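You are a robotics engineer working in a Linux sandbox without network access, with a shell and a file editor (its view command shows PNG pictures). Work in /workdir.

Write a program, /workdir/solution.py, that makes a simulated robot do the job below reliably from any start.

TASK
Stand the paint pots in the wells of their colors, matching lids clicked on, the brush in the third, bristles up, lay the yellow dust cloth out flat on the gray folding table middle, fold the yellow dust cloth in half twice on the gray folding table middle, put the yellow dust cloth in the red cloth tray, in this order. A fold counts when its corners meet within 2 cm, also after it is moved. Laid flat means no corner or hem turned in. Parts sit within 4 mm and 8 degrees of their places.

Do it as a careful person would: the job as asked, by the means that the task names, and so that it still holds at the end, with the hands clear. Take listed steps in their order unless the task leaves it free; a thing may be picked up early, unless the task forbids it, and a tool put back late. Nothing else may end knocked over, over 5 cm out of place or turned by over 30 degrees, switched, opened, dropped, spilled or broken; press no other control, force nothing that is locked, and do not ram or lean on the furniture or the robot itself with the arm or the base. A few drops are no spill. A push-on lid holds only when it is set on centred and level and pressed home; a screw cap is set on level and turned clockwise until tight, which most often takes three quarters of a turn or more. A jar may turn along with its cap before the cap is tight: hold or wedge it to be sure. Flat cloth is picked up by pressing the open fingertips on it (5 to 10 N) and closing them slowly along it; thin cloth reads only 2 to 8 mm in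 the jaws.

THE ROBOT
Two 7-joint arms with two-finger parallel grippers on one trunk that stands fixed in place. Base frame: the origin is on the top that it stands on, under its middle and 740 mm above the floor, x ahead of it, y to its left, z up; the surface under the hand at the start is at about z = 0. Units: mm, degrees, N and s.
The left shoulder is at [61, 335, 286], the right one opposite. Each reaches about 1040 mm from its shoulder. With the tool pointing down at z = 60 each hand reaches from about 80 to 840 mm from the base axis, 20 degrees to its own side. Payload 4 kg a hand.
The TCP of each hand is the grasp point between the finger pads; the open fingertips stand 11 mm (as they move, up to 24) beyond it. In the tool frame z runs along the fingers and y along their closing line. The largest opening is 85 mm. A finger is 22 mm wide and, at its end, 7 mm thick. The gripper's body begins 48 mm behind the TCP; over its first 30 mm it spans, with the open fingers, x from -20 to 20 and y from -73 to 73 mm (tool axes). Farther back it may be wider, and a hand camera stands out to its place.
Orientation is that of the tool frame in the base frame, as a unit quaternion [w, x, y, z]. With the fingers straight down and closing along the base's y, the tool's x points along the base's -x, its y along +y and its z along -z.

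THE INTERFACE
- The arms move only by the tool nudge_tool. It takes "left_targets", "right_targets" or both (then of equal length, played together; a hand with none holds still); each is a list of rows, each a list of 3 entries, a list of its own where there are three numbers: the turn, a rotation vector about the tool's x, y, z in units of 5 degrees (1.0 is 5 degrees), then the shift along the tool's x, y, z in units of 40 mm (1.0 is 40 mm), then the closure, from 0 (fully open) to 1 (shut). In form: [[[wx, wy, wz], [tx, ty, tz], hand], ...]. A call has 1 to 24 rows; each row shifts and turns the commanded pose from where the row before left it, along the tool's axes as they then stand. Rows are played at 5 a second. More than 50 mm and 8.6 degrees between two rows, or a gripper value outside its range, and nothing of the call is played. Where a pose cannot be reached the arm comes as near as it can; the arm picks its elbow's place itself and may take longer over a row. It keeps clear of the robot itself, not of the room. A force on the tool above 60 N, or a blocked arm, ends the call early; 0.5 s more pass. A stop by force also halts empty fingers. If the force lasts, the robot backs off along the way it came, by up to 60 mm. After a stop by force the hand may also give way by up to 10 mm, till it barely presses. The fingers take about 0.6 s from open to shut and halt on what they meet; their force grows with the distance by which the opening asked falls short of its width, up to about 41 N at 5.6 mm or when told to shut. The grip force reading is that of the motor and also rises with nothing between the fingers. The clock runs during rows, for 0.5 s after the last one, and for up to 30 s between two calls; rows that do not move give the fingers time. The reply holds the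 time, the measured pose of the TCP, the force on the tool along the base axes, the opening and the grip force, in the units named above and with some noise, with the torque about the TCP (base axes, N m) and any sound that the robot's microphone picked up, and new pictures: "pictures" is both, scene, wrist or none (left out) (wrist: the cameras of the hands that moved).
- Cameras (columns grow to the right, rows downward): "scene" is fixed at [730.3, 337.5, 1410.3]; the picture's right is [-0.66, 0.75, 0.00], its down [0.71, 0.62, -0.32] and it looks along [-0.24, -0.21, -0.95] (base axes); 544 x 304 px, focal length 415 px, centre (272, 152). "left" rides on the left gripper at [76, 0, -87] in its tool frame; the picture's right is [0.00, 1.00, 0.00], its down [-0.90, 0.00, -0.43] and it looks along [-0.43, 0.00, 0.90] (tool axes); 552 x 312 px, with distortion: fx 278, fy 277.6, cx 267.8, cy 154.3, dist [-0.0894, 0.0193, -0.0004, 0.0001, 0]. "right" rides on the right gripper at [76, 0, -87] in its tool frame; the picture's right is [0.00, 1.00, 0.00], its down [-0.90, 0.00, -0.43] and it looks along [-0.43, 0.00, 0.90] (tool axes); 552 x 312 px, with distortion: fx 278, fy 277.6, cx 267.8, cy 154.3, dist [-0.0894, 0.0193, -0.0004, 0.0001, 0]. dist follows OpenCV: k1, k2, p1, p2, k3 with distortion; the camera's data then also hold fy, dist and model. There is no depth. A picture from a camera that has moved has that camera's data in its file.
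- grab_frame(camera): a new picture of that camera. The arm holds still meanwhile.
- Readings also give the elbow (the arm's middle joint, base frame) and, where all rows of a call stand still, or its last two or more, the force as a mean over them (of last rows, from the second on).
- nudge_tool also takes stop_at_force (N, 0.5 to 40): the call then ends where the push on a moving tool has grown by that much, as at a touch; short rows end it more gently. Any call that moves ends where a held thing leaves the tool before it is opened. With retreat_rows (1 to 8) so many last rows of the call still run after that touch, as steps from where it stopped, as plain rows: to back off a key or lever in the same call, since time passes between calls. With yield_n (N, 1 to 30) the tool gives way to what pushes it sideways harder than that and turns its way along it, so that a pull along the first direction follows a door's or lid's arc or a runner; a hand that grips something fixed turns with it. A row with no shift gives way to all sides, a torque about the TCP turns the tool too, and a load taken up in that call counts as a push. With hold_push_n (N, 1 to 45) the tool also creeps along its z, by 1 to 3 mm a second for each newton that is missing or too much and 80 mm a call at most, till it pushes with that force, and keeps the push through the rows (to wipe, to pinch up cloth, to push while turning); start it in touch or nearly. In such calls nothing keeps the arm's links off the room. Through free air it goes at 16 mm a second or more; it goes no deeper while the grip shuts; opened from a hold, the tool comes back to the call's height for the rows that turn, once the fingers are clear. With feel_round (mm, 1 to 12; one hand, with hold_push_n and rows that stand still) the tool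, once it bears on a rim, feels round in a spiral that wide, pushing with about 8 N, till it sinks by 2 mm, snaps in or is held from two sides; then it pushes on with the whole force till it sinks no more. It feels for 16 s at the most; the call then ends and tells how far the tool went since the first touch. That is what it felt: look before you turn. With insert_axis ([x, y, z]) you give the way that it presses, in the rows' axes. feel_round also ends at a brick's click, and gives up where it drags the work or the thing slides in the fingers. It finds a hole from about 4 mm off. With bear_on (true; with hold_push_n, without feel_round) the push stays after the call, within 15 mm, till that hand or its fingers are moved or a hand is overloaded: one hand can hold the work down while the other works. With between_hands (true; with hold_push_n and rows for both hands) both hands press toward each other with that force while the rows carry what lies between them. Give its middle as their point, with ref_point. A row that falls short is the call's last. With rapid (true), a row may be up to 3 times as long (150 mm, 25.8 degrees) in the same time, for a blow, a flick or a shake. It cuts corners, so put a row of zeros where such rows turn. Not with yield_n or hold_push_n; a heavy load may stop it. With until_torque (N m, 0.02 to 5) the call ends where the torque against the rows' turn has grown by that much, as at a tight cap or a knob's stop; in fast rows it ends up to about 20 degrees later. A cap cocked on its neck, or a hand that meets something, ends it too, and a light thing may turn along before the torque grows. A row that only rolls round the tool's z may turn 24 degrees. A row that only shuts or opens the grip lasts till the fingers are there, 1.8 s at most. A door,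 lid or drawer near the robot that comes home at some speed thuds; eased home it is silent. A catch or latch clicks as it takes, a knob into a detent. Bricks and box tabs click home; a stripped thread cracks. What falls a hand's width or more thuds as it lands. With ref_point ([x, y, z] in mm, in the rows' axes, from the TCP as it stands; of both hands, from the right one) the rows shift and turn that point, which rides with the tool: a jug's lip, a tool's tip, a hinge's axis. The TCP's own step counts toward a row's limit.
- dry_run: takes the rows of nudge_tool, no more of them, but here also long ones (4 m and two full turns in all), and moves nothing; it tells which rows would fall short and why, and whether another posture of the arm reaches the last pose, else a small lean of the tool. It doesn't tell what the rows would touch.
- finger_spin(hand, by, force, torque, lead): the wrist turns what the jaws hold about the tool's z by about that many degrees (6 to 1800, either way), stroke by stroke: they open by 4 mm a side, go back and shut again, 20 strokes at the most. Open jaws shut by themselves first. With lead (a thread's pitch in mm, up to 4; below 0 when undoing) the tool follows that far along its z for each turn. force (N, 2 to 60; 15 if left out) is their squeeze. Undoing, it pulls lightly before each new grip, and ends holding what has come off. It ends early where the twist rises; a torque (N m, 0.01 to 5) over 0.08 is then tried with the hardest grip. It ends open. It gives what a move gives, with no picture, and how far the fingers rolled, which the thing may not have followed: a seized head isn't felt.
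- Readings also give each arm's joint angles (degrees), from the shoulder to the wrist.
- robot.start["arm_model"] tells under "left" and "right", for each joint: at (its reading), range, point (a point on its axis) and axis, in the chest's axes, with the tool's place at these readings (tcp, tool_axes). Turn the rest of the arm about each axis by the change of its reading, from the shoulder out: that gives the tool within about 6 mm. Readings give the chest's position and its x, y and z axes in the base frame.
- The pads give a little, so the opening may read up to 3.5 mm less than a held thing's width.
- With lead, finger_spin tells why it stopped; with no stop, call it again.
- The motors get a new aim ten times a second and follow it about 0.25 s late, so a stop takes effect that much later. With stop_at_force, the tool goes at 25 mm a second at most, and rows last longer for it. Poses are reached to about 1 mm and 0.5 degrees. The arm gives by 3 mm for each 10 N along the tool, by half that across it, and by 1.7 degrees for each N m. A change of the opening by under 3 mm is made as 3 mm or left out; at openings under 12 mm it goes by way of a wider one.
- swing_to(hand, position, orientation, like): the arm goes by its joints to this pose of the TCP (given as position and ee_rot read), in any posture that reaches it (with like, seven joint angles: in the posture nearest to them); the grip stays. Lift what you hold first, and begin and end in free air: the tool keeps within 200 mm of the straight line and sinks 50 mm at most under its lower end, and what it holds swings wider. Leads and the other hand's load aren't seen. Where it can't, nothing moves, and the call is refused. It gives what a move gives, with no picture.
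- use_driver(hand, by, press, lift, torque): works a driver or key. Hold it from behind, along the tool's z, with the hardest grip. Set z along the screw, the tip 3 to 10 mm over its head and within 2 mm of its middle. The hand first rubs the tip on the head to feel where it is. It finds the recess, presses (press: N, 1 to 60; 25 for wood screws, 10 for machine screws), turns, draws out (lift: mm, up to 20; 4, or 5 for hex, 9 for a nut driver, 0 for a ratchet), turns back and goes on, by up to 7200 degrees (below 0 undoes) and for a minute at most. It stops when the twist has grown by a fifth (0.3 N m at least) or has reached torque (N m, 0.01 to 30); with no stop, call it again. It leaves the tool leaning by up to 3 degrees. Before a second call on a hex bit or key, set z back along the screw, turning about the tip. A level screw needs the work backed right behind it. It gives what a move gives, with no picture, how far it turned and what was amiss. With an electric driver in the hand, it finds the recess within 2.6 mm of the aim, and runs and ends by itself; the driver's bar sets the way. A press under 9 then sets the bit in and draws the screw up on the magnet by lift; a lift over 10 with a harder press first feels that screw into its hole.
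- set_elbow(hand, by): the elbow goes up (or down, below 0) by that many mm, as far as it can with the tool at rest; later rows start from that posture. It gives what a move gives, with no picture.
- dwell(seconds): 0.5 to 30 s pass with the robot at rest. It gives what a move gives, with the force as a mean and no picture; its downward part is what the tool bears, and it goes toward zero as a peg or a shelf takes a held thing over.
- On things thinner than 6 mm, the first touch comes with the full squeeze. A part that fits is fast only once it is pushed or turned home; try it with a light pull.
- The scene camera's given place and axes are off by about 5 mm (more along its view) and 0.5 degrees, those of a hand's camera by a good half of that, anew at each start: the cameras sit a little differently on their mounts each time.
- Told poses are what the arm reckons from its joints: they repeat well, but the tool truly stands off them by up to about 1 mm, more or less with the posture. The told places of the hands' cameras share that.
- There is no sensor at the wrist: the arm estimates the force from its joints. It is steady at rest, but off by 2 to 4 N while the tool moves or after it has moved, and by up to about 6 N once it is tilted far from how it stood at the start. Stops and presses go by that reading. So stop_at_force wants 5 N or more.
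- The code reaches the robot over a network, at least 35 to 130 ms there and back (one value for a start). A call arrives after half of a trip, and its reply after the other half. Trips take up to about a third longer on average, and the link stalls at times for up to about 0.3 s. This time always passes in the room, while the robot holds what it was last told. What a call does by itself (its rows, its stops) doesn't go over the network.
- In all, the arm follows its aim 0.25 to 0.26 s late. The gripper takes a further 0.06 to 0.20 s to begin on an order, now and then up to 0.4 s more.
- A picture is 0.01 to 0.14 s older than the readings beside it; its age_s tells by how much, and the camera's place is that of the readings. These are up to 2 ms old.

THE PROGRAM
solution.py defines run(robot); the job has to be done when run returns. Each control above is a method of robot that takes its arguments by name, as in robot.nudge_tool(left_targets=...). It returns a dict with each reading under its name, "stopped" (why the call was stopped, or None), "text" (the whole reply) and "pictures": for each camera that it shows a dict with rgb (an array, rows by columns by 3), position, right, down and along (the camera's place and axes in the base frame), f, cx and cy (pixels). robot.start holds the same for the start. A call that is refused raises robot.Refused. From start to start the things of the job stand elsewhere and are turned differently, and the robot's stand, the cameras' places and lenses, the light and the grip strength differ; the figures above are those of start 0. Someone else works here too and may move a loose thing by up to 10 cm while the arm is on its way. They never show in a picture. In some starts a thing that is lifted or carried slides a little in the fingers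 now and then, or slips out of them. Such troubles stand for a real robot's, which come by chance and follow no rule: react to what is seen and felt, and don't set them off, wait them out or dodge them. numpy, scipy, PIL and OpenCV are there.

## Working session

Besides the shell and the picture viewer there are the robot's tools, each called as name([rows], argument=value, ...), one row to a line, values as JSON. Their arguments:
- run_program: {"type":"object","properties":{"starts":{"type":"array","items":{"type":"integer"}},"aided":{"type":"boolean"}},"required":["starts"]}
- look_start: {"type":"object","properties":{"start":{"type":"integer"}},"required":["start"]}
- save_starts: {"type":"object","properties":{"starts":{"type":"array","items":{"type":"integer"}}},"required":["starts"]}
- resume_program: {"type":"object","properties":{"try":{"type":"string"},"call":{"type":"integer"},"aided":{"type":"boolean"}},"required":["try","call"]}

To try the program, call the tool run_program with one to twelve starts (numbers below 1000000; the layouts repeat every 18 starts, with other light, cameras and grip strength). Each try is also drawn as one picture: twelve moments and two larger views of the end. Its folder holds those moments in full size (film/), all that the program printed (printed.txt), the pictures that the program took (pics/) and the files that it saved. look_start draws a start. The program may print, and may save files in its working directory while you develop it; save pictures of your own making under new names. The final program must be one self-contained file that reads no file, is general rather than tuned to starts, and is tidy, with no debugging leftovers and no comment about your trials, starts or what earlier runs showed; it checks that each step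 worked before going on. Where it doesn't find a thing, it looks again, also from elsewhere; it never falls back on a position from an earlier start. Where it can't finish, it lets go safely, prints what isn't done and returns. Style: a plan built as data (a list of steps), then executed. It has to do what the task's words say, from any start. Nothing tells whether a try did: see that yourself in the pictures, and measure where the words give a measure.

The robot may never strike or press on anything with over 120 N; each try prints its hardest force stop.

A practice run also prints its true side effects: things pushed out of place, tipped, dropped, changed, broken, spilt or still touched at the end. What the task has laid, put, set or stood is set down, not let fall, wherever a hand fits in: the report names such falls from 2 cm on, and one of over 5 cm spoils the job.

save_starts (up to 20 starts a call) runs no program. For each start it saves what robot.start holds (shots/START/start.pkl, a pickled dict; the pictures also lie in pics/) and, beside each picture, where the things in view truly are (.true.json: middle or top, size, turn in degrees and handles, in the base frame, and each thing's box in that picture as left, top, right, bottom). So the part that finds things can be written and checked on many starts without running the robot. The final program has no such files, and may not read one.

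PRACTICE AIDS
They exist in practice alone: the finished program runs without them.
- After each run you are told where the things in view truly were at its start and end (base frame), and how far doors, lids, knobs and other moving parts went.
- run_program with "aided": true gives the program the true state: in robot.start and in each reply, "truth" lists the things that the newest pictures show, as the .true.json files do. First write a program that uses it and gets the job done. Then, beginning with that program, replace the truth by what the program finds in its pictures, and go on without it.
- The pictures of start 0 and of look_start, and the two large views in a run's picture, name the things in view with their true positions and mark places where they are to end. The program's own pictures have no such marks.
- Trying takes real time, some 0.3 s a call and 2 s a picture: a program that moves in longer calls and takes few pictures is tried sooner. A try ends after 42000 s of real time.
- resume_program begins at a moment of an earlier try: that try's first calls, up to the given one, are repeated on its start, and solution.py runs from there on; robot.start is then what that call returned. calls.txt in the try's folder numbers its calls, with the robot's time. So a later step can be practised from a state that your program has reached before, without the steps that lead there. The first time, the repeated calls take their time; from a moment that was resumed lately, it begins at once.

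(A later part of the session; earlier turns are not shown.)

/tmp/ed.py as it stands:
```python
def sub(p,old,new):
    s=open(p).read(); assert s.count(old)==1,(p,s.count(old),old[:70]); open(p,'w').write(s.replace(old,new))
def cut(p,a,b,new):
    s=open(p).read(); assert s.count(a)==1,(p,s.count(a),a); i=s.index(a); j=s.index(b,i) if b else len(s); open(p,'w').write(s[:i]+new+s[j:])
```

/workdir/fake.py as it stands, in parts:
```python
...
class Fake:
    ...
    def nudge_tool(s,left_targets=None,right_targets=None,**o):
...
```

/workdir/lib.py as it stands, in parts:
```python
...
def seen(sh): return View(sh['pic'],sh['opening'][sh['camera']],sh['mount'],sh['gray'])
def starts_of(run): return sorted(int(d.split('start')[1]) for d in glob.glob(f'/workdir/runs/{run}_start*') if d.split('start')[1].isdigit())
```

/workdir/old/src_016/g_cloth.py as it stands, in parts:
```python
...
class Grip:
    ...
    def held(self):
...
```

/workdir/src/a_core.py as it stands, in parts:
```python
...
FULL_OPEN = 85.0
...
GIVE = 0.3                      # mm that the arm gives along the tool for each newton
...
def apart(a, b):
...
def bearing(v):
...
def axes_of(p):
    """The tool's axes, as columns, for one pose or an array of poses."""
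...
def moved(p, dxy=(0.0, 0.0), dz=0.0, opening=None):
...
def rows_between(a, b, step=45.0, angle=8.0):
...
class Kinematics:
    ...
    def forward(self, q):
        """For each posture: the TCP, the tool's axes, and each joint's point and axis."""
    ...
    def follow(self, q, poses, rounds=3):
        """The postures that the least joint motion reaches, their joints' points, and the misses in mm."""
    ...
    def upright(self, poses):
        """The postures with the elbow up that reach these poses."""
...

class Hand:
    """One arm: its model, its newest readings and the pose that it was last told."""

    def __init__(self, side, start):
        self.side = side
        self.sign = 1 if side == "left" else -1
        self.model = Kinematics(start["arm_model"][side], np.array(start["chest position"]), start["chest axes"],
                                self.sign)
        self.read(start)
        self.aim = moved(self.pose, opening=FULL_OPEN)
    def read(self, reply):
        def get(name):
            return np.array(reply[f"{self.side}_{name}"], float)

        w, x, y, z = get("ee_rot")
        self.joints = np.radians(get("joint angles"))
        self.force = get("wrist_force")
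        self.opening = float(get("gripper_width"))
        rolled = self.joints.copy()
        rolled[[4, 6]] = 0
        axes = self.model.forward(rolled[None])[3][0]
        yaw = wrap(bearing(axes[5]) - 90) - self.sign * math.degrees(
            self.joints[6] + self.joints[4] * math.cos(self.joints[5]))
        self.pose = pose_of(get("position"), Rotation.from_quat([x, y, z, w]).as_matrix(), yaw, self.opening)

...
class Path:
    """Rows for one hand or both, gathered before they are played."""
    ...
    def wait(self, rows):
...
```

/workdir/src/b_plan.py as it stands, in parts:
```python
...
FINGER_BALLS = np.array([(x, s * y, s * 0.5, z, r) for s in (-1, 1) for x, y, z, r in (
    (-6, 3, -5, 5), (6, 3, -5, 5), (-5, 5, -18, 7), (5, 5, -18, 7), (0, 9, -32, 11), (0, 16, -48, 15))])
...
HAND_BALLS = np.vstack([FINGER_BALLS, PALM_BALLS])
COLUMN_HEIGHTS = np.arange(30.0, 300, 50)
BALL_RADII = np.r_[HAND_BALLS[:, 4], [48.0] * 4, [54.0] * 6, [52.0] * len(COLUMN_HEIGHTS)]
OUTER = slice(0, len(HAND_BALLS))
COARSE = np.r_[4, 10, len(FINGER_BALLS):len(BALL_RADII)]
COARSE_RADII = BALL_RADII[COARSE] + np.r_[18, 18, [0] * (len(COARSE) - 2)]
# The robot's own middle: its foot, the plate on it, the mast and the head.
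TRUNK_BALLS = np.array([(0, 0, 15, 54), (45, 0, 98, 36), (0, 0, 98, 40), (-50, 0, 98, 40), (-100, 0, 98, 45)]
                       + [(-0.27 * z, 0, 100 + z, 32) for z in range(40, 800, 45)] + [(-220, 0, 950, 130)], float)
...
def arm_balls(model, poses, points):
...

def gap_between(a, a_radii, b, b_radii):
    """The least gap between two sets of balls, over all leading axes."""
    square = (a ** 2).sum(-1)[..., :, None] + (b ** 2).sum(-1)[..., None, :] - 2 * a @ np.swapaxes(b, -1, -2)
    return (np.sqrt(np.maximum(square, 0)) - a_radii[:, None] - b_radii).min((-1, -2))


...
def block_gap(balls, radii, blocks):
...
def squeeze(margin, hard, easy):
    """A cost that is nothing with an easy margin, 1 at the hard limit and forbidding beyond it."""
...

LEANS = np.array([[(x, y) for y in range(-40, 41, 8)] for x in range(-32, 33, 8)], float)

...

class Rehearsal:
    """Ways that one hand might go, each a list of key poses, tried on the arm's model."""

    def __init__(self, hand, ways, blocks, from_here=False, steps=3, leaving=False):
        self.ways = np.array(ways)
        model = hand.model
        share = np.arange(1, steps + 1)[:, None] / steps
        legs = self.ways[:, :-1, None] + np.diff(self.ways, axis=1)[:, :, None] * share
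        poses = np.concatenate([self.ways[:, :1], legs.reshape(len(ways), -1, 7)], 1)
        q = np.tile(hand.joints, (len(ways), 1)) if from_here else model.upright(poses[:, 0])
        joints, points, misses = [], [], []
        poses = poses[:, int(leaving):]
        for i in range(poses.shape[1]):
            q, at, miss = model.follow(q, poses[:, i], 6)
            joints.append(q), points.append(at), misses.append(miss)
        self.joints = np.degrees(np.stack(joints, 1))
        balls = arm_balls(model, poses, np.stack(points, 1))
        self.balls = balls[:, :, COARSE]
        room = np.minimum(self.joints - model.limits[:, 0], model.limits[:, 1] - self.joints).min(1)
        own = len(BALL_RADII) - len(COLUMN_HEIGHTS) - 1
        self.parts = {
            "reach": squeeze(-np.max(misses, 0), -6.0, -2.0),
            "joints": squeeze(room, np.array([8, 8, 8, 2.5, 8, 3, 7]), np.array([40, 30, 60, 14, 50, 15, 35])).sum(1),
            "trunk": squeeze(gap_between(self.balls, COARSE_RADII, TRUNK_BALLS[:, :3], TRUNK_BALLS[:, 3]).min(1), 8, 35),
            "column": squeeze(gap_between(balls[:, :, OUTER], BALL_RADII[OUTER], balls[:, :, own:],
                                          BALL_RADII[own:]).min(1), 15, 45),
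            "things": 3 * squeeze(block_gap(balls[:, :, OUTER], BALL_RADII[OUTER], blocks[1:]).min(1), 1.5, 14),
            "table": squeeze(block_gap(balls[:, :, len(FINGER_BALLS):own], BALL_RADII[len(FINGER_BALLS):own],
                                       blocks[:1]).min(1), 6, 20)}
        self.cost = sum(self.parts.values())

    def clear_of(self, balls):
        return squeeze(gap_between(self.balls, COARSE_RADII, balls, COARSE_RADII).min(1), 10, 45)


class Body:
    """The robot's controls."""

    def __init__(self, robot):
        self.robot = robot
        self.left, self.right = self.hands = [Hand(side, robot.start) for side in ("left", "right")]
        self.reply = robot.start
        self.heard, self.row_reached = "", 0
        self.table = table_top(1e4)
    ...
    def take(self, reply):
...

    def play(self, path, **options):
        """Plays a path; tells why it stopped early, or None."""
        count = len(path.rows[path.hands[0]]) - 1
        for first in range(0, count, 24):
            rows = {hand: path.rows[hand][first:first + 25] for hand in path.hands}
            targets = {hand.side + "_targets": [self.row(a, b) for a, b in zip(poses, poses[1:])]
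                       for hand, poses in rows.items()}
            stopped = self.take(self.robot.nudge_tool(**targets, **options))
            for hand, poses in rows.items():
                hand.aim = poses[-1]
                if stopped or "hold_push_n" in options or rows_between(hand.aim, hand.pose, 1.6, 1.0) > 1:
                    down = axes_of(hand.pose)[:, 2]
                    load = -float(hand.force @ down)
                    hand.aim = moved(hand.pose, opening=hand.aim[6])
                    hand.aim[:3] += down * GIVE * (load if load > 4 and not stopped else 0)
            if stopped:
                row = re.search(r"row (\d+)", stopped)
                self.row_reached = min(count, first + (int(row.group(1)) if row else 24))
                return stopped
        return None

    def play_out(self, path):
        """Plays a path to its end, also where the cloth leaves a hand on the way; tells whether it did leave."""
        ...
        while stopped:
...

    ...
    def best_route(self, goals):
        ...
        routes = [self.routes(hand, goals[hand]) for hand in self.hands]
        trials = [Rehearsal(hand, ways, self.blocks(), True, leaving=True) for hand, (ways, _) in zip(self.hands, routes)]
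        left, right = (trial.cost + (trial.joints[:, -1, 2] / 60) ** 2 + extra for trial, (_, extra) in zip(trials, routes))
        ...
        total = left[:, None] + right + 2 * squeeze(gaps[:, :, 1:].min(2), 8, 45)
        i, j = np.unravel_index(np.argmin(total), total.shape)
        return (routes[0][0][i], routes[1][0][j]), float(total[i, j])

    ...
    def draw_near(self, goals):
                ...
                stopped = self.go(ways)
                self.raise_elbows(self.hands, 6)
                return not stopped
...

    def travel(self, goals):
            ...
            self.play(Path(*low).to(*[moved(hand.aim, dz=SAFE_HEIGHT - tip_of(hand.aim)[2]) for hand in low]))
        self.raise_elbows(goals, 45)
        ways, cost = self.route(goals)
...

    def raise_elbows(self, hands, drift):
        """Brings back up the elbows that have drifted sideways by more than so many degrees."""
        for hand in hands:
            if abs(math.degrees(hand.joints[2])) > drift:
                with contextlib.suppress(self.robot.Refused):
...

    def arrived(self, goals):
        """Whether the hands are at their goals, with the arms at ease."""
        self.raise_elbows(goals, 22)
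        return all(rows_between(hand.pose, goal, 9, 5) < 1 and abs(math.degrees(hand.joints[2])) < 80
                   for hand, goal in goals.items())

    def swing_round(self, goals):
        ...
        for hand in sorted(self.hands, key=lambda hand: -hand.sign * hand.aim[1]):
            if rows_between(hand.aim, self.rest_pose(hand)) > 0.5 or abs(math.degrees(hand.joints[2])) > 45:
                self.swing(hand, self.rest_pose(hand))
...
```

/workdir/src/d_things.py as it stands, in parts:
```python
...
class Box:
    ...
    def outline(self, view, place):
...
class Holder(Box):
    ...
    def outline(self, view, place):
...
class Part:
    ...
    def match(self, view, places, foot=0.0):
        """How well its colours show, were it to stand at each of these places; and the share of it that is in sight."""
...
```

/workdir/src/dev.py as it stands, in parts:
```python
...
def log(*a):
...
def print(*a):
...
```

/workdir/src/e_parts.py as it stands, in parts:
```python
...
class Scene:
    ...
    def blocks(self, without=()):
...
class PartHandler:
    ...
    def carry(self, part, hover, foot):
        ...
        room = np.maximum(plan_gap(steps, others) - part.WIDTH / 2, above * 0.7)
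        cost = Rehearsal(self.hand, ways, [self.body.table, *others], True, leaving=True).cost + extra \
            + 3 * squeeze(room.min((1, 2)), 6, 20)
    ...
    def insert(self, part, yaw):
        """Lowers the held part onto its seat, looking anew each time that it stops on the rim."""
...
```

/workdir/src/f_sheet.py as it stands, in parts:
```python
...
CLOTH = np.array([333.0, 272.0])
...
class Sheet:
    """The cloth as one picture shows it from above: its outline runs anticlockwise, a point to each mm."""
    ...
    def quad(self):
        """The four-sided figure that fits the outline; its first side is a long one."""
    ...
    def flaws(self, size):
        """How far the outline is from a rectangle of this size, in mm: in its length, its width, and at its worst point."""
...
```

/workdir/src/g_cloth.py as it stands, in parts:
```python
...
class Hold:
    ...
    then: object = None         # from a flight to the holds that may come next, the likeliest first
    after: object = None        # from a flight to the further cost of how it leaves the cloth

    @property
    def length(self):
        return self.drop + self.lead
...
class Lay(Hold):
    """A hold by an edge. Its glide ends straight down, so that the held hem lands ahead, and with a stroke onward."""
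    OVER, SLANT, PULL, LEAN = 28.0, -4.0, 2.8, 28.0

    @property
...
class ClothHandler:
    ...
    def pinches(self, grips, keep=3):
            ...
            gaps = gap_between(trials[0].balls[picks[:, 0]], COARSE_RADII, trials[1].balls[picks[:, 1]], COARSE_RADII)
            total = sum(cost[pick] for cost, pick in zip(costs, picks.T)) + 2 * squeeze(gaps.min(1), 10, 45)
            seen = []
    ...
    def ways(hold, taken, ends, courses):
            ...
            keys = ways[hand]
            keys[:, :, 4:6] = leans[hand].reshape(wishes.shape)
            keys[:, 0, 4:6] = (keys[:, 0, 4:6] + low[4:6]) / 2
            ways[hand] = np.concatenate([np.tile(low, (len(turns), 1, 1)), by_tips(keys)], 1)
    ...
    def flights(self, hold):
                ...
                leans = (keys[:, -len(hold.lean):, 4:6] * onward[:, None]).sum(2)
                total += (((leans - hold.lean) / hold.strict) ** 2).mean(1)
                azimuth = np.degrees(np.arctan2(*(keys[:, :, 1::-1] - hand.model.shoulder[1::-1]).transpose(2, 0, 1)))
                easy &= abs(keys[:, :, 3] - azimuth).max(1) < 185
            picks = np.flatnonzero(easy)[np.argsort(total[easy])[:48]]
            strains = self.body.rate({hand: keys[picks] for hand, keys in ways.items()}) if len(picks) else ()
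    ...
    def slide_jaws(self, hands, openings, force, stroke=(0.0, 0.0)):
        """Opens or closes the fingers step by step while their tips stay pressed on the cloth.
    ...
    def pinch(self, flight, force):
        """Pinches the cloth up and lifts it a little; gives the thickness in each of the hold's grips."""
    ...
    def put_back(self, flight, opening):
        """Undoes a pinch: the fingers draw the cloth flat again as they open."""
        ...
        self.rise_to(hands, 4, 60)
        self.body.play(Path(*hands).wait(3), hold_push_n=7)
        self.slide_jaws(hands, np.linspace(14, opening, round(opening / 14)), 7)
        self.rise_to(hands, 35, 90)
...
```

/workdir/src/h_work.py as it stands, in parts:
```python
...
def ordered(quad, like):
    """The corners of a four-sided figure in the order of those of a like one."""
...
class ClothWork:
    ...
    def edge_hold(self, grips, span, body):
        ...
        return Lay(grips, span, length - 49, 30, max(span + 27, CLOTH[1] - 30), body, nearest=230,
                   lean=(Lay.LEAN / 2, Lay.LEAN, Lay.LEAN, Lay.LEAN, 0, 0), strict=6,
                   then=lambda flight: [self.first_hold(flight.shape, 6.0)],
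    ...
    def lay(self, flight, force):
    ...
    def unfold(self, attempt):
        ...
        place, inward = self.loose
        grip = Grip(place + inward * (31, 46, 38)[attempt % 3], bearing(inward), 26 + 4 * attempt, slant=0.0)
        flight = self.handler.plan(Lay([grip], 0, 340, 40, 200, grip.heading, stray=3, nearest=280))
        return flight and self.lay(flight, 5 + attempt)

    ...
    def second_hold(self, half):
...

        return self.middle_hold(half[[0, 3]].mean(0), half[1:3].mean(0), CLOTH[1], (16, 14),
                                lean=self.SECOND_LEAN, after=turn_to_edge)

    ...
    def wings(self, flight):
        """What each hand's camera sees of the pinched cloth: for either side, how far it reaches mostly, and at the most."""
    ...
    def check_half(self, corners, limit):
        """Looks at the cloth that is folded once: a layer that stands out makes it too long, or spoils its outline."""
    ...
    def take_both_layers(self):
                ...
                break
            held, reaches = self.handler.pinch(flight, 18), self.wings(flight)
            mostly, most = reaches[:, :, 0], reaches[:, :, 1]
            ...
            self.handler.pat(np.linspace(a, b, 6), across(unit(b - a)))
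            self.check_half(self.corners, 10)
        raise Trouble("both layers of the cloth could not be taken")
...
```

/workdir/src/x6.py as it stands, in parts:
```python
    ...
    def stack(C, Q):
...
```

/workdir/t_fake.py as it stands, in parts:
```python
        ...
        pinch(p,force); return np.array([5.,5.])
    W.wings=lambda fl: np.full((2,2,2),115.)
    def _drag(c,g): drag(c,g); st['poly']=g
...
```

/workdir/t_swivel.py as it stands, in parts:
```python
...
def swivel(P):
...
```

```bash
cd /workdir; cat > /tmp/e1.py <<'E'
import sys; sys.path.insert(0,'/tmp')
from ed import *
p='src/b_plan.py'
sub(p,'''COARSE_RADII = BALL_RADII[COARSE] + np.r_[18, 18, [0] * (len(COARSE) - 2)]
''','''COARSE_RADII = BALL_RADII[COARSE] + np.r_[18, 18, [0] * (len(COARSE) - 2)]
DRIFT_RADII = COARSE_RADII + 16 * (COARSE >= len(HAND_BALLS))       # an elbow's place is less sure than a hand's
''')
sub(p,'''def gap_between(a, a_radii''','''def swivel(points):
    """How far the elbow has swung out of the upright plane through the shoulder and the wrist, in degrees."""
    upper, reach = points[..., 3, :] - points[..., 1, :], points[..., 5, :] - points[..., 1, :]
    side = np.cross([0, 0, 1.0], reach)
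    over = np.cross(reach, side) / np.linalg.norm(reach, axis=-1, keepdims=True)
    return abs(np.degrees(np.arctan2((upper * side).sum(-1), (upper * over).sum(-1))))


def subdivided(rows, parts):
    """Rows along the second axis, with each step between them cut into so many parts."""
    steps = [rows[:, :-1] + np.diff(rows, axis=1) * i / parts for i in range(1, parts + 1)]
    return np.concatenate([rows[:, :1], np.stack(steps, 2).reshape(len(rows), -1, *rows.shape[2:])], 1)


def gap_between(a, a_radii''')
sub(p,'''LEANS = np.array([[(x, y)''','''def tightest(margins, hard, easy, leaving=False):
    """The cost of the least margin along the second axis. A way may leave a place that is too tight."""
    return squeeze(margins.min(1) + leaving * np.maximum(hard + 3 - margins[:, 0], 0), hard, easy)


LEANS = np.array([[(x, y)''')
cut(p,'class Rehearsal:','class Body:','''class Rehearsal:
    """Ways that one hand might go, each a list of key poses, tried on the arm's model."""

    def __init__(self, hand, ways, blocks, steps=3, from_here=False):
        self.ways = np.array(ways)
        model, poses = hand.model, subdivided(self.ways, steps)
        q = np.tile(hand.joints, (len(ways), 1)) if from_here else model.upright(poses[:, 0])
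        joints, points, misses = [], [], []
        for i in range(poses.shape[1]):
            q, at, miss = model.follow(q, poses[:, i], 6)
            joints.append(q), points.append(at), misses.append(miss)
        joints, points = np.degrees(np.stack(joints, 1)), np.stack(points, 1)
        self.swivel = swivel(points)
        balls = arm_balls(model, *[subdivided(rows, 4 if from_here else 1) for rows in (poses, points)])
        self.balls, hand_only = balls[:, :, COARSE], (balls[:, :, OUTER], BALL_RADII[OUTER])
        self.trunk_gap = gap_between(self.balls, DRIFT_RADII, TRUNK_BALLS[:, :3], TRUNK_BALLS[:, 3])
        own, palm = len(BALL_RADII) - len(COLUMN_HEIGHTS) - 1, len(FINGER_BALLS)
        cost = functools.partial(tightest, leaving=from_here)
        self.parts = {
            "reach": squeeze(-np.max(misses, 0), -6.0, -2.0),
            "joints": cost(np.minimum(joints - model.limits[:, 0], model.limits[:, 1] - joints),
                           np.array([8, 8, 8, 2.5, 8, 3, 7]), np.array([40, 30, 60, 14, 50, 15, 35])).sum(1),
            "posture": (np.minimum(joints[:, int(from_here):, 1].min(1), 0) / 16) ** 2 + (self.swivel.max(1) / 40) ** 2,
            "trunk": cost(self.trunk_gap, 8, 35),
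            "column": cost(gap_between(*hand_only, balls[:, :, own:], BALL_RADII[own:]), 15, 45),
            "things": 3 * cost(block_gap(*hand_only, blocks[1:]), 1.5, 14),
            "table": cost(block_gap(balls[:, :, palm:own], BALL_RADII[palm:own], blocks[:1]), 6, 20)}
        self.cost = sum(self.parts.values())

    def clear_of(self, balls):
        return tightest(gap_between(self.balls, COARSE_RADII, balls, COARSE_RADII), 10, 45)


''')
cut(p,'    def play(self, path','    def play_out','''    def rows_at_ease(self, path, first):
        """How many rows of a path, from this one on, can be played before an elbow has drifted far, or near the trunk."""
        count = 24
        for hand in path.hands:
            rows = np.array(path.rows[hand][first:first + 25])
            if len(rows) > 2 and rows_between(rows.min(0), rows.max(0)) > 1.2:
                trial = Rehearsal(hand, [rows[::2]], [self.table], 1, True)
                astray = (trial.swivel[0] > 50) | (trial.swivel[0] > 14) & (trial.trunk_gap[0, ::4] < 18)
                count = min([count, *2 * np.flatnonzero(astray) - 2])
        return count

    def play(self, path, **options):
        """Plays a path; tells why it stopped early, or None."""
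        first, count = 0, len(path.rows[path.hands[0]]) - 1
        while first < count:
            length = 24 if options else self.rows_at_ease(path, first)
            if length < 3:
                self.raise_elbows(path.hands, 9)
                length = max(3, self.rows_at_ease(path, first))
            rows = {hand: path.rows[hand][first:first + length + 1] for hand in path.hands}
            targets = {hand.side + "_targets": [self.row(a, b) for a, b in zip(poses, poses[1:])]
                       for hand, poses in rows.items()}
            stopped = self.take(self.robot.nudge_tool(**targets, **options))
            for hand, poses in rows.items():
                hand.aim = poses[-1]
                if stopped or "hold_push_n" in options or rows_between(hand.aim, hand.pose, 1.6, 1.0) > 1:
                    down = axes_of(hand.pose)[:, 2]
                    load = -float(hand.force @ down)
                    hand.aim = moved(hand.pose, opening=hand.aim[6])
                    hand.aim[:3] += down * GIVE * (load if load > 4 and not stopped else 0)
            if stopped:
                row = re.search(r"row (\\d+)", stopped)
                self.row_reached = min(count, first + (int(row.group(1)) if row else length))
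                return stopped
            first += length
        return None

''')
cut(p,'        trials = [Rehearsal(hand, ways, self.blocks(), True, leaving=True)','        i, j = np.unravel','''        trials = [Rehearsal(hand, ways, self.blocks(), from_here=True) for hand, (ways, _) in zip(self.hands, routes)]
        left, right = (trial.cost + extra for trial, (_, extra) in zip(trials, routes))
        gaps = gap_between(trials[0].balls[:, :, None], COARSE_RADII, trials[1].balls.swapaxes(0, 1), COARSE_RADII)
        total = left[:, None] + right + 2 * tightest(gaps, 8, 45, True)
''')
sub(p,"self.raise_elbows(goals, 45)","self.raise_elbows(goals, 28)")
sub(p,"self.raise_elbows(self.hands, 6)","self.raise_elbows(self.hands, 9)")
sub(p,'''        """Brings back up the elbows that have drifted sideways by more than so many degrees."""
        for hand in hands:
            if abs(math.degrees(hand.joints[2])) > drift:''','''        """Brings back up the elbows that have swung sideways by more than so many degrees."""
        for hand in hands:
            if hand.swivel > drift:''')
sub(p,'''        self.raise_elbows(goals, 22)
        return all(rows_between(hand.pose, goal, 9, 5) < 1 and abs(math.degrees(hand.joints[2])) < 80
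                   for hand, goal in goals.items())''','''        self.raise_elbows(goals, 13)
        return all(rows_between(hand.pose, goal, 12, 5) < 1 and hand.swivel < 40 for hand, goal in goals.items())''')
sub(p,"or abs(math.degrees(hand.joints[2])) > 45:","or hand.swivel > 25:")
# swivel belongs to the arms
s=open(p).read(); i=s.index('def swivel(points)'); j=s.index('def subdivided'); f=s[i:j]; open(p,'w').write(s[:i]+s[j:])
p='src/a_core.py'
sub(p,'class Hand:\n',f+'class Hand:\n')
sub(p,'''        self.force = get("wrist_force")
''','''        self.swivel = float(swivel(self.model.forward(self.joints[None])[2])[0])
        self.force = get("wrist_force")
''')
sub('src/e_parts.py',"[self.body.table, *others], True, leaving=True)","[self.body.table, *others], from_here=True)")
sub('src/g_cloth.py',"2 * squeeze(gaps.min(1), 10, 45)","2 * tightest(gaps, 10, 45)")
E
python3 /tmp/e1.py; cat build.sh; cat /tmp/hook.py; cat /tmp/t_dev.py
```

```text
#!/bin/bash
# usage: build.sh [extra files...]
cd /workdir; cat src/[a-z]_*.py "$@" > solution.py; python3 -c "import ast;ast.parse(open('solution.py').read())"
def log(*a): pass
import sys,os
sys.path.insert(0,'/workdir')
src=open('/workdir/t_fake.py').read().replace("src=open('solution.py').read()","src=open('solution.py').read()").replace("b=Body(r);","os.chdir('/tmp/fk'); b=Body(M['spied'](r));").replace("sc.shoot=V","sc.shoot=lambda:(b.robot.grab_frame('left'),V())[1]")
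os.makedirs('/tmp/fk',exist_ok=True)
exec(src)
```

```bash
cd /workdir; cat t_stroke.py; python3 t_stroke.py 025 | cut -c1-220 | head -60; grep -h "F2 \|SPREAD" runs/024_start*/log.txt | cut -c1-200 | head -30
```

```text
import sys,re
from lib import *
rows=[]
for run in sys.argv[1:]:
  for s in starts_of(run):
    L=open(f'runs/{run}_start{s}/log.txt').read().split('\n'); pin=None; prev=None
    for i,l in enumerate(L):
        m=re.match(r'EV \d+ pinch \[(.*?)\] (\w\w) o40 (\d)@(\d+) (\d)@(\d+) span (\d+).* c(-?\d+)',l)
        if m: pin=m
        if 'slide_jaws<set_down' in l and pin and L[i+2].startswith('     ') and L[i+2][5] in 'lr':
            P=[np.array(L[i+k].split('|')[0].split()[1:],float) for k in (1,2)]; F=[np.array(L[i+k].split('|')[2].split()[1:],float) for k in (1,2)]
            nxt=next((x for x in L[i:] if x.startswith('SHOT') and 'CLOTH' in x),None)
            if not nxt or max(int(pin[4]),int(pin[6]))>38 or pin[7] not in('243','304'): continue
            C=np.array(eval(re.search(r'CLOTH (\[\[.*\]\])',nxt)[1]),float); u=heading(float(pin[8])); a,b=int(pin[3]),int(pin[5])
            if (a-b)%2==0: continue
            for k,(c,o) in enumerate(((a,b),(b,a))):
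                far=(c+(c-o))%4; want=336 if pin[7]=='243' else 275; ax=axes_of(P[k]); y=ax[:,1]*np.sign(ax[:2,1]@u)
                if C[far,2]<5: rows.append((run,s,pin[2][k],c,pin[7],round(want-np.linalg.norm(C[c]-C[far])),round(y[2]*44,1),round(wrap(bearing(y)-float(pin[8]))),round(P[k][4:6]@across(u)),round(tip_of(P[k])[2],1),round(F[k]@np.r_[u,0],1),round(F[k][2],1),round((tip_of(P[k])[:2]-C[c,:2])@u),round(abs((tip_of(P[k])[:2]-C[c,:2])@across(u))),pin[1].split()[k]))
            pin=None
print('run start hand corner span deficit frontHigher yawErr sideLean tipz Fu Fz tip-corner(u) aside read')
for r in sorted(rows,key=lambda r:r[6]): print(*r)
run start hand corner span deficit frontHigher yawErr sideLean tipz Fu Fz tip-corner(u) aside read
025 70 l 0 304 3 -11.7 2 16 0.3 0.4 1.0 -19 10 2.8
025 58 l 0 304 3 -10.0 2 16 0.3 -1.6 8.9 -23 7 2.8
025 81 l 2 243 41 -9.2 13 -19 3.4 -1.5 3.9 -24 8 2.3
025 65 r 2 243 -1 -4.0 15 -5 1.7 -0.6 3.5 -25 3 2.8
025 77 l 0 304 -1 -2.5 1 8 2.0 -0.1 6.2 -27 6 2.8
025 70 r 1 243 6 -2.3 0 4 1.7 0.4 7.3 -33 6 2.4
025 57 l 2 243 0 -2.2 0 1 2.5 -1.1 4.7 -26 1 2.7
025 81 l 2 243 6 -2.2 0 -3 1.1 -2.9 6.9 -29 10 2.3
025 57 r 3 243 0 -1.9 0 1 2.4 1.7 4.7 -34 8 2.3
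025 58 r 3 304 2 -1.8 -15 -7 2.1 -2.8 4.9 -34 8 2.8
025 58 l 0 304 61 -0.7 0 1 0.9 -4.1 6.2 9 12 2.1
025 77 l 0 243 27 -0.6 0 0 2.1 -3.2 5.5 -22 0 2.8
025 70 r 2 243 37 -0.4 1 0 2.5 -2.7 5.1 -18 13 2.8
025 81 r 3 243 0 -0.4 0 0 1.6 -3.4 5.9 -33 3 2.3
025 62 r 3 243 5 -0.3 0 0 1.5 -2.5 8.0 -32 10 2.5
025 54 l 3 243 193 -0.2 0 0 0.2 -3.5 8.3 86 257 2.9
025 58 r 3 304 0 -0.2 0 0 1.6 -3.5 6.6 -32 6 3.2
025 61 r 1 304 -2 -0.2 0 0 1.1 -4.9 6.7 -32 5 2.7
025 62 l 3 243 19 -0.2 0 0 1.2 1.6 0.1 -21 8 2.5
025 62 l 0 243 14 -0.2 -15 0 3.5 -1.8 -0.5 -16 5 1.9
025 65 r 2 243 28 -0.2 0 0 2.3 -0.7 6.0 -37 27 2.8
025 65 l 3 243 2 -0.2 0 0 0.8 -3.3 6.8 -29 11 2.8
025 67 r 1 243 1 -0.2 0 0 1.6 -2.2 6.5 -32 0 3.2
025 69 r 1 243 3 -0.2 0 0 1.2 -2.8 5.5 -49 5 2.7
025 77 r 1 243 2 -0.2 0 0 1.6 -3.6 7.1 -30 9 2.4
025 81 r 3 243 1 -0.2 0 0 1.6 -3.3 5.3 -29 12 2.3
025 57 r 1 243 1 -0.1 0 0 2.1 -3.2 6.0 -29 11 2.7
025 62 r 1 243 1 -0.1 1 0 1.3 -2.6 4.9 -25 7 2.5
025 67 l 0 243 1 -0.1 -1 -1 1.8 -1.6 5.7 -31 9 2.9
025 69 r 2 243 86 -0.1 0 0 2.5 -0.8 2.5 -35 9 3.5
025 69 l 3 243 61 -0.1 0 0 2.2 -1.5 4.2 -33 5 2.7
025 70 l 3 243 101 -0.1 0 0 1.8 -0.6 1.2 29 36 3.2
025 70 r 2 243 -1 -0.1 0 0 1.7 -2.0 6.7 -30 10 2.4
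025 70 r 3 304 -2 -0.1 0 0 1.8 -3.8 7.5 -33 5 2.8
025 77 r 3 304 53 -0.1 0 0 2.1 -0.3 5.8 -41 4 2.8
025 78 r 2 243 83 -0.1 0 0 1.4 -1.4 5.3 -21 15 2.5
025 54 r 0 243 1 -0.0 0 0 2.0 -2.5 4.4 -29 7 2.9
025 57 r 2 243 4 0.0 0 -2 2.2 -4.2 6.5 -29 11 2.3
025 57 r 2 243 2 0.0 0 0 1.9 -3.6 5.7 -30 2 2.3
025 61 l 1 243 6 0.0 0 0 1.8 -1.3 4.1 -25 4 2.3
025 61 l 1 243 2 -0.0 0 0 1.7 -1.3 6.7 -28 11 2.7
025 61 l 1 243 2 0.0 0 0 1.8 -2.3 7.1 -29 7 2.7
025 65 l 3 243 5 -0.0 1 0 0.7 -3.7 5.4 -46 18 1.6
025 70 l 3 243 3 -0.0 0 0 1.6 -1.5 8.2 -28 12 2.8
025 70 r 2 243 -2 0.0 0 0 1.6 -1.8 7.6 -30 7 2.8
025 70 l 3 243 3 -0.0 0 0 1.7 -2.5 6.3 -30 1 2.8
025 77 r 1 243 0 -0.0 0 0 1.5 -2.4 6.5 -28 14 2.4
025 77 l 0 243 -1 0.0 0 -1 1.7 -3.1 6.3 -33 4 2.4
025 78 l 3 243 1 0.0 0 0 1.9 -1.5 7.2 -26 10 2.9
025 78 r 3 304 5 0.0 0 0 1.5 -3.3 7.7 -30 11 2.9
025 57 l 3 243 2 0.1 0 0 1.9 -1.4 5.4 -26 3 2.3
025 57 l 3 243 6 0.1 0 0 1.4 -0.5 6.8 -26 1 2.3
025 62 r 1 243 2 0.1 0 2 1.7 -2.9 8.1 -34 4 3.1
025 62 l 3 243 0 0.1 0 0 1.1 -2.1 6.6 -29 10 2.5
025 69 r 2 243 1 0.1 0 0 1.5 -0.5 9.3 -28 11 2.7
025 78 l 3 243 0 0.1 0 0 1.9 -3.3 6.2 -30 17 2.9
025 54 r 0 304 -1 0.2 0 1 1.5 -1.2 7.7 -31 5 2.9
025 67 l 3 243 8 0.2 1 1 1.9 -2.0 7.3 -27 11 2.4
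025 69 l 3 243 4 0.2 0 0 1.8 -1.3 5.8 -28 5 2.7
EV 276 glide [3.9, 3.5] | n24 open 0.26 top 33 z [1,1,2,3] SPREAD 34 T[0, 1] OB,IT,OT-IB [[30,-11],[-2,1],[1,-4]]
EV 290 see [184,146,170,143] worst 8 | n25 open 0.28 top 23 z [1,1,2,3] SPREAD 34 T[0, 1] OB,IT,OT-IB [[30,-11],[-2,1],[1,-4]]
EV 300 see [179,144,169,142] worst 9 | n27 open 0.28 top 23 z [1,1,2,3] SPREAD 34 T[0, 1] OB,IT,OT-IB [[30,-11],[-2,1],[1,-4]]
EV 233 glide [3.6, 4.8] | n21 open 0.23 top 44 z [1,1,2,7] SPREAD 16 T[0, 1] OB,IT,OT-IB [[8,-4],[-7,0],[6,-2]]
EV 251 see [169,138,171,149] worst 6 | n23 open 0.27 top 24 z [1,2,2,8] SPREAD 16 T[0, 1] OB,IT,OT-IB [[8,-4],[-7,0],[4,0]]
EV 234 glide [4.9, 3.5] | n21 open 0.26 top 33 z [1,3,4,5] SPREAD 15 T[0, 1] OB,IT,OT-IB [[11,2],[-3,-3],[2,-7]]
EV 247 see [171,144,170,143] worst 3 | n23 open 0.27 top 17 z [1,3,4,5] SPREAD 15 T[0, 1] OB,IT,OT-IB [[11,2],[-3,-3],[1,-7]]
EV 274 see [170,137,173,146] worst 4 | n26 open 0.27 top 17 z [1,3,4,5] SPREAD 15 T[0, 1]
EV 290 see [169,139,172,147] worst 4 | n27 open 0.27 top 17 z [0,1,3,3] SPREAD 15 T[0, 1]
EV 235 glide [4.9, 6.8] | n21 open 0.24 top 44 z [1,1,2,4] SPREAD 18 T[0, 1] OB,IT,OT-IB [[14,-5],[-3,1],[-1,3]]
EV 253 see [168,129,173,142] worst 4 | n23 open 0.26 top 29 z [1,1,2,4] SPREAD 19 T[0, 1] OB,IT,OT-IB [[15,-4],[-3,1],[-2,3]]
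EV 281 see [166,126,133,140] worst 28 | n25 open 0.22 top 41 z [4,12,11,14] SPREAD 21 T[0, 1]
EV 217 glide [4.8, 5.5] | n21 open 0.26 top 31 z [1,2,4,5] SPREAD 15 T[0, 1] OB,IT,OT-IB [[11,4],[-3,-2],[3,-3]]
EV 233 see [169,143,166,142] worst 2 | n23 open 0.27 top 15 z [1,2,4,5] SPREAD 15 T[0, 1] OB,IT,OT-IB [[11,4],[-2,-1],[3,-3]]
```

```bash
cd /workdir; cat > /tmp/e2.py <<'E'
import sys; sys.path.insert(0,'/tmp')
from ed import *
p='src/g_cloth.py'
sub(p,'''    after: object = None        # from a flight to the further cost of how it leaves the cloth

''','''    after: object = None        # from a flight to the further cost of how it leaves the cloth
    EXACT = 0                   # in so many last keys the lean has to be the wished one

''')
sub(p,'''    OVER, SLANT, PULL, LEAN = 28.0, -4.0, 2.8, 28.0
''','''    OVER, SLANT, PULL, LEAN, EXACT = 28.0, -4.0, 2.8, 28.0, 2
''')
sub(p,'''            keys[:, :, 4:6] = leans[hand].reshape(wishes.shape)
''','''            misses, last = leans[hand].reshape(wishes.shape) - wishes, len(shares) - hold.EXACT
            misses[:, last:] *= np.maximum(0, 1 - 6 / (np.linalg.norm(misses[:, last:], axis=2, keepdims=True) + 1e-9))
            keys[:, :, 4:6] = wishes + misses
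''')
sub(p,'''                total += (((leans - hold.lean) / hold.strict) ** 2).mean(1)
''','''                total += (((leans - hold.lean) / hold.strict) ** 2).mean(1)
                if hold.EXACT:
                    total += 1.5 * np.maximum(leans[:, -1], 0) + np.linalg.norm(keys[:, -1, 4:6], axis=1) / 3
''')
sub(p,'''        self.body.play(Path(*hands).wait(3), hold_push_n=7)
        self.slide_jaws(hands, np.linspace(12, 44, 5), 7,''','''        self.body.play(Path(*hands).wait(4), hold_push_n=9)
        self.slide_jaws(hands, np.linspace(12, 44, 5), 9,''')
p='src/h_work.py'
sub(p,"Lay.LEAN, Lay.LEAN, Lay.LEAN, 0, 0), strict=6","Lay.LEAN, Lay.LEAN, Lay.LEAN, -2.5, -2.5), strict=6")
sub(p,"bearing(inward), 26 + 4 * attempt, slant=0.0)","bearing(inward), 35 + 3 * attempt, slant=0.0)")
sub(p,"self.lay(flight, 5 + attempt)","self.lay(flight, 7 + attempt)")
sub(p,'''CLOTH[1], (16, 14),
                                lean=self.SECOND_LEAN''','''CLOTH[1], (16, 14), FULL_OPEN,
                                lean=self.SECOND_LEAN''')
cut(p,"            held, reaches = self.handler.pinch(flight, 18)","            self.check_half(self.corners, 10)",'''            held, reaches = self.handler.pinch(flight, 14), self.wings(flight)
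            mostly, most = reaches[:, :, 0], reaches[:, :, 1]
            if held.min() > 3 and held.max() < 9.5 and not (np.any(abs(np.diff(mostly)) > 12) or np.any(most - mostly > 10)):
                return flight
            self.handler.put_back(flight, FULL_OPEN)
''')
E
python3 /tmp/e2.py; sed -i 's/np.full((2,2,2),115.)/np.full((2,2,2),100.)/' t_fake.py; ./build.sh /tmp/hook.py; (time python3 t_fake.py 0 1 2 3 4 5 6 7 8) > /tmp/f1.txt 2>&1 & (time python3 t_fake.py 9 10 11 12 13 14 15 16 17) > /tmp/f2.txt 2>&1; wait; cat /tmp/f1.txt /tmp/f2.txt
```

```text
0  [200 100] 224 s | 2c s243 2@25 3@34: 10 at [230 100] c-45 o0.03 8s | fold: 4 at [240  70] c-15 o0.00 5s | fold: 2 at [240 130] c-105 o0.00 3s | tray:1
1  [200 100] 233 s | 2c s243 2@33 3@35: 11 at [230 130] c-45 o0.05 7s | fold: 3 at [240  70] c-15 o0.00 5s | fold: 2 at [240 130] c-105 o0.00 3s | tray:0
2  [150 100] 248 s | 2c s243 2@33 3@27: 13 at [230 100] c-45 o0.11 6s | fold: 5 at [230  70] c-15 o0.00 5s | fold: 3 at [230 100] c-120 o0.00 3s | tray:2
3  [250  50] 290 s | 2c s161 2@35 3@62: 11 at [230  80] c-45 o0.03 8s | 2c s243: 20 at [270  80] c30 o0.03 4s | fold: 6 at [250  80] c45 o0.00 4s | fold: 2 at [270  50] c60 o0.00 3s | tray:1
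4  [200 150] 306 s | 2c s191 2@34 3@72: 12 at [250 120] c-45 o0.06 15s | 2c s243: 16 at [290  90] c90 o0.18 5s | fold: 8 at [260 150] c-30 o0.00 6s | fold: 4 at [220 120] c45 o0.00 4s | SWING | tray:2 | SWING
5  [250  50] 289 s | 2c s187 2@34 3@32: 6 at [270  50] c-60 o0.01 8s | 2c s243: 5 at [290  50] c90 o0.00 7s | fold: 2 at [270  20] c30 o0.00 5s | fold: 2 at [270  50] c60 o0.00 3s | tray:2
6  [200 150] 251 s | 2c s243 2@32 3@31: 10 at [230 120] c-45 o0.05 6s | fold: 5 at [280 150] c-15 o0.00 5s | fold: 3 at [220 150] c-60 o0.00 2s | tray:0
7  [200 150] 250 s | 2c s304 3@35 1@34: 12 at [250 150] c60 o0.05 6s | fold: 6 at [280 150] c-15 o0.00 4s | fold: 3 at [220 150] c-60 o0.00 2s | tray:0
8  [200 100] 225 s | 2c s243 2@33 3@34: 10 at [230 100] c-45 o0.03 6s | fold: 4 at [240  70] c-15 o0.00 5s | fold: 2 at [240 130] c-105 o0.00 3s | tray:0

real	3m2.465s
user	2m47.622s
sys	0m12.473s
9  [150  50] 228 s | 2c s243 2@32 3@33: 22 at [230  80] c-45 o0.13 4s | fold: 5 at [230  20] c-30 o0.01 5s | fold: 2 at [250  20] c-75 o0.00 3s | tray:0
10  [250 100] 241 s | 2c s243 2@33 3@34: 7 at [270 100] c-45 o0.02 5s | fold: 3 at [270  70] c-15 o0.00 5s | fold: 2 at [270  70] c60 o0.00 3s | tray:2
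11  [250 150] 226 s | 2c s243 2@33 3@35: 13 at [270 180] c-30 o0.03 6s | fold: 4 at [270 120] c-15 o0.00 4s | fold: 2 at [270 150] c-90 o0.00 3s | tray:0
12  [250 100] 226 s | 2c s243 2@33 3@34: 7 at [270 100] c-45 o0.02 5s | fold: 3 at [270  70] c-15 o0.00 5s | fold: 2 at [270  70] c60 o0.00 3s | tray:1
13  [250  50] 274 s | 2c s191 2@58 3@32: 6 at [270  50] c-45 o0.02 4s | 2c s243: 9 at [270  50] c90 o0.00 8s | fold: 2 at [270  20] c30 o0.00 5s | fold: 2 at [270  50] c60 o0.00 3s | tray:2
14 (true) [200 100] 234 s | 2c s243: 13 at [230  70] c-60 o0.04 4s | fold: 5 at [240  70] c-15 o0.00 5s | fold: 2 at [240 130] c-105 o0.00 3s | tray:0
15  [200 150] 252 s | 2c s243 2@36 3@32: 15 at [210 120] c-45 o0.04 7s | fold: 9 at [280 180] c-15 o0.00 5s | fold: 5 at [220 150] c-60 o0.00 3s | tray:1
16  [200 100] 231 s | 2c s243 2@34 3@22: 11 at [230 130] c-45 o0.05 7s | fold: 3 at [240  70] c-15 o0.00 5s | fold: 2 at [240 130] c-105 o0.00 3s | tray:0
17 (true) [250 100] 232 s | 2c s243: 11 at [230 100] c-60 o0.01 5s | fold: 4 at [270  70] c-15 o0.00 6s | fold: 2 at [270  70] c60 o0.00 3s | tray:2

real	2m29.674s
user	2m17.081s
sys	0m10.409s
```

```bash
cd /workdir; cat > t_corner.py <<'E'
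import sys
from lib import *
rows=[]
for run in sys.argv[1:]:
  for s in starts_of(run):
    try: S=load(run,s)
    except Exception as e: continue
    for sh in S:
        c=sh['truth'].get('yellow dust cloth')
        if not c or not sh['tag'].startswith('look<see') or c['lies_open']<0.88: continue
        C=np.array(c['own_corners'],float)
        try: t=Sheet(seen(sh),C[:,:2].mean(0))
        except Trouble: continue
        if not t.whole: continue
        f=t.flaws(CLOTH)
        if f[0]>18 or f[1]>14: continue
        q=ordered(t.quad(),C[:,:2]); cut=np.linalg.norm(t.outline[:,None]-q,axis=2).min(0)
        for k in range(4): rows.append((run,s,sh['n'],k,cut[k],C[k,2],apart(q[k],C[k]),c['top_z'],*f))
pickle.dump(rows,open('/tmp/corner.pk','wb'))
print(len(rows))
good=[r for r in rows if r[5]<4.5 and r[6]<7]; print('good',len(good),np.percentile([r[4] for r in good],(5,25,50,75,90,95,99,100)))
for r in sorted(rows,key=lambda r:r[4]):
    if r not in good: print(*r[:4],'cut %.1f z %.0f off %.0f top %.0f flaws %.0f %.0f %.0f'%r[4:])
E
time python3 t_corner.py 020 022 023 024 025 | head -90
```

```text
520
good 435 [1.1  2.38 3.5  5.19 6.52 6.93 8.04 9.19]
025 57 51 3 cut 0.2 z 1 off 9 top 11 flaws 14 3 7
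025 70 63 3 cut 0.4 z 5 off 4 top 10 flaws 5 3 6
020 38 82 2 cut 0.5 z 1 off 13 top 17 flaws 17 2 4
020 50 70 3 cut 0.6 z 1 off 10 top 17 flaws 10 3 10
020 59 71 0 cut 0.7 z 2 off 7 top 17 flaws 6 5 12
025 57 47 3 cut 0.8 z 1 off 8 top 11 flaws 12 5 6
025 70 58 3 cut 0.8 z 5 off 2 top 6 flaws 0 5 4
024 19 28 3 cut 1.1 z 1 off 8 top 7 flaws 4 2 5
020 38 53 3 cut 1.2 z 1 off 8 top 17 flaws 4 5 14
025 69 45 0 cut 1.2 z 1 off 13 top 10 flaws 13 7 12
020 40 58 2 cut 1.3 z 17 off 9 top 17 flaws 17 4 9
025 61 67 2 cut 1.5 z 1 off 12 top 21 flaws 10 10 11
025 70 48 3 cut 1.6 z 5 off 7 top 8 flaws 7 3 6
024 20 16 3 cut 2.0 z 1 off 7 top 7 flaws 2 7 4
025 78 47 3 cut 2.0 z 1 off 8 top 17 flaws 8 4 8
025 70 53 3 cut 2.1 z 6 off 0 top 6 flaws 1 6 5
020 36 56 2 cut 2.1 z 7 off 1 top 7 flaws 3 4 4
023 36 25 2 cut 2.2 z 5 off 3 top 6 flaws 2 6 4
024 20 16 0 cut 2.2 z 1 off 8 top 7 flaws 2 7 4
020 36 78 2 cut 2.2 z 5 off 1 top 6 flaws 3 3 3
024 20 12 0 cut 2.4 z 1 off 8 top 8 flaws 6 5 5
022 20 39 0 cut 2.6 z 1 off 9 top 8 flaws 3 6 4
025 54 54 2 cut 2.7 z 11 off 6 top 11 flaws 2 6 3
022 38 70 3 cut 3.0 z 15 off 3 top 15 flaws 5 5 5
020 44 85 1 cut 3.3 z 5 off 1 top 8 flaws 2 4 4
020 63 46 1 cut 3.5 z 1 off 17 top 17 flaws 13 4 12
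025 54 49 2 cut 3.5 z 12 off 9 top 13 flaws 6 11 5
020 37 60 3 cut 3.6 z 1 off 21 top 19 flaws 15 2 16
020 37 70 1 cut 3.6 z 10 off 2 top 17 flaws 1 5 11
020 59 51 0 cut 3.8 z 2 off 9 top 17 flaws 5 1 12
020 59 71 1 cut 3.8 z 1 off 12 top 17 flaws 6 5 12
022 38 70 2 cut 3.9 z 7 off 4 top 15 flaws 5 5 5
022 20 39 3 cut 4.0 z 1 off 9 top 8 flaws 3 6 4
020 37 70 0 cut 4.3 z 8 off 3 top 17 flaws 1 5 11
020 38 48 2 cut 4.3 z 8 off 1 top 11 flaws 10 4 3
022 35 39 2 cut 4.4 z 1 off 8 top 6 flaws 3 5 5
020 59 51 1 cut 4.8 z 1 off 9 top 17 flaws 5 1 12
020 44 80 1 cut 5.0 z 5 off 2 top 16 flaws 10 10 8
022 50 45 3 cut 5.1 z 1 off 7 top 13 flaws 12 3 4
022 53 69 1 cut 5.2 z 5 off 4 top 7 flaws 3 5 4
022 20 39 2 cut 5.5 z 1 off 7 top 8 flaws 3 6 4
020 44 80 0 cut 5.5 z 1 off 16 top 16 flaws 10 10 8
020 37 60 0 cut 5.6 z 6 off 5 top 19 flaws 15 2 16
020 50 41 3 cut 5.9 z 1 off 9 top 10 flaws 6 3 5
022 38 70 1 cut 5.9 z 1 off 9 top 15 flaws 5 5 5
020 38 38 2 cut 6.0 z 13 off 4 top 13 flaws 2 2 5
025 54 49 3 cut 6.4 z 1 off 11 top 13 flaws 6 11 5
022 50 40 3 cut 6.5 z 1 off 9 top 9 flaws 8 2 7
025 70 48 2 cut 6.5 z 1 off 7 top 8 flaws 7 3 6
020 43 43 2 cut 6.7 z 12 off 6 top 12 flaws 5 4 6
025 62 54 2 cut 7.0 z 1 off 7 top 10 flaws 6 3 5
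025 57 47 2 cut 7.0 z 1 off 8 top 11 flaws 12 5 6
025 78 61 1 cut 7.1 z 17 off 7 top 17 flaws 2 3 7
025 62 59 2 cut 7.3 z 1 off 8 top 14 flaws 12 3 6
025 70 43 3 cut 7.3 z 16 off 11 top 16 flaws 8 4 10
025 58 44 1 cut 7.5 z 1 off 11 top 13 flaws 5 13 6
020 36 51 2 cut 7.5 z 15 off 8 top 16 flaws 9 2 6
022 53 64 1 cut 7.7 z 4 off 9 top 11 flaws 8 2 7
020 59 46 3 cut 8.0 z 1 off 7 top 10 flaws 9 4 7
023 52 25 1 cut 8.0 z 1 off 9 top 15 flaws 0 4 16
025 78 56 1 cut 8.2 z 19 off 10 top 19 flaws 3 5 10
022 19 55 0 cut 8.2 z 1 off 9 top 15 flaws 7 2 7
025 78 52 1 cut 8.3 z 19 off 9 top 19 flaws 3 4 6
025 61 72 3 cut 9.1 z 13 off 11 top 13 flaws 5 5 7
025 78 47 1 cut 9.6 z 17 off 10 top 17 flaws 8 4 8
024 27 13 3 cut 9.7 z 1 off 10 top 64 flaws 8 2 24
025 61 67 3 cut 9.9 z 13 off 10 top 21 flaws 10 10 11
025 67 68 1 cut 9.9 z 13 off 12 top 13 flaws 6 8 8
024 45 17 0 cut 10.9 z 52 off 30 top 52 flaws 2 8 12
020 40 58 3 cut 11.4 z 5 off 9 top 17 flaws 17 4 9
023 40 25 2 cut 11.6 z 1 off 21 top 19 flaws 7 2 10
025 70 43 0 cut 11.7 z 1 off 9 top 16 flaws 8 4 10
025 78 56 2 cut 11.7 z 1 off 12 top 19 flaws 3 5 10
025 61 50 3 cut 11.8 z 14 off 15 top 14 flaws 8 7 10
023 52 16 3 cut 14.3 z 15 off 21 top 15 flaws 4 6 12
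020 52 38 3 cut 14.7 z 23 off 29 top 23 flaws 3 3 13
023 52 21 3 cut 16.5 z 15 off 20 top 15 flaws 4 10 15
023 52 25 3 cut 18.0 z 15 off 22 top 15 flaws 0 4 16
020 39 79 2 cut 18.7 z 1 off 27 top 30 flaws 5 5 17
023 42 13 1 cut 20.6 z 1 off 29 top 15 flaws 13 2 19
024 45 27 0 cut 25.5 z 63 off 56 top 63 flaws 4 4 23
024 45 12 0 cut 25.9 z 70 off 60 top 70 flaws 2 7 24
024 27 13 0 cut 26.2 z 64 off 55 top 64 flaws 8 2 24
024 45 22 0 cut 28.2 z 64 off 57 top 64 flaws 5 8 26
023 51 12 1 cut 39.4 z 75 off 51 top 75 flaws 9 5 45
real	0m36.679s
user	0m33.714s
sys	0m5.003s
```

```bash
cd /workdir; cat > /tmp/a.py <<'E'
import pickle,re
R=pickle.load(open('/tmp/corner.pk','rb'))
for r in R:
    if r[5]>=7 and r[5]<30:
        L=open(f'/workdir/runs/{r[0]}_start{r[1]}/log.txt').read().split('\n'); i=[k for k,l in enumerate(L) if l.startswith(f'SHOT {r[2]} ')][0]
        p=[l for l in L[:i] if re.match(r'EV \d+ pinch',l)]
        print(*r[:4],'z',round(r[5]),'cut',round(r[4]),[' '.join(re.findall(r'\d@\d+',x)) or 'F' for x in p[-4:]])
E
python3 /tmp/a.py
```

```text
020 36 51 2 z 15 cut 8 ['2@25 3@34', '0@33 1@34']
020 36 56 2 z 7 cut 2 ['2@25 3@34', '0@33 1@34', '2@30 3@34']
020 37 70 0 z 8 cut 4 ['0@32 2@36', '2@35 3@34', '3@35 0@33', '2@33 3@34']
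020 37 70 1 z 10 cut 4 ['0@32 2@36', '2@35 3@34', '3@35 0@33', '2@33 3@34']
020 38 38 2 z 13 cut 6 ['2@35 3@28']
020 38 48 2 z 8 cut 4 ['2@35 3@28', 'F', '0@33 1@33']
020 40 58 2 z 17 cut 1 ['0@33 1@33', '3@34 0@35', '2@28 3@34', '0@33 1@33']
020 43 43 2 z 12 cut 7 ['2@7 3@35', '3@34 0@34']
020 52 38 3 z 23 cut 15 ['2@34 3@21']
022 38 70 2 z 7 cut 4 ['F', '3@35 2@34', '1@34 2@6', '0@34 1@36']
022 38 70 3 z 15 cut 3 ['F', '3@35 2@34', '1@34 2@6', '0@34 1@36']
023 52 16 3 z 15 cut 14 ['2@33 3@21', '2@34 3@21']
023 52 21 3 z 15 cut 17 ['2@33 3@21', '2@34 3@21', '1@33 2@33']
023 52 25 3 z 15 cut 18 ['2@33 3@21', '2@34 3@21', '1@33 2@33', '1@33 2@35']
025 54 49 2 z 12 cut 3 ['2@26 3@35', '1@30 2@32', '3@33 0@33']
025 54 54 2 z 11 cut 3 ['2@26 3@35', '1@30 2@32', '3@33 0@33', '0@35 1@35']
025 61 50 3 z 14 cut 12 ['2@8 3@33', '3@40 0@35', '1@34 2@45', '0@33 1@35']
025 61 67 3 z 13 cut 10 ['0@32 1@33', '0@32 1@33', '0@19 1@32', '2@37 3@58']
025 61 72 3 z 13 cut 9 ['0@32 1@33', '0@19 1@32', '2@37 3@58', '1@33 2@33']
025 67 68 1 z 13 cut 10 ['3@134', '3@140', '0@64 1@44', '2@35 3@35']
025 70 43 3 z 16 cut 7 ['2@34 3@21', '0@34 1@34']
025 78 47 1 z 17 cut 10 ['2@31 3@32', '2@33 3@34', '2@34 3@35']
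025 78 52 1 z 19 cut 8 ['2@31 3@32', '2@33 3@34', '2@34 3@35', '2@34 3@34']
025 78 56 1 z 19 cut 8 ['2@33 3@34', '2@34 3@35', '2@34 3@34', '2@33 3@34']
025 78 61 1 z 17 cut 7 ['2@34 3@35', '2@34 3@34', '2@33 3@34', '3@35 0@35']
```

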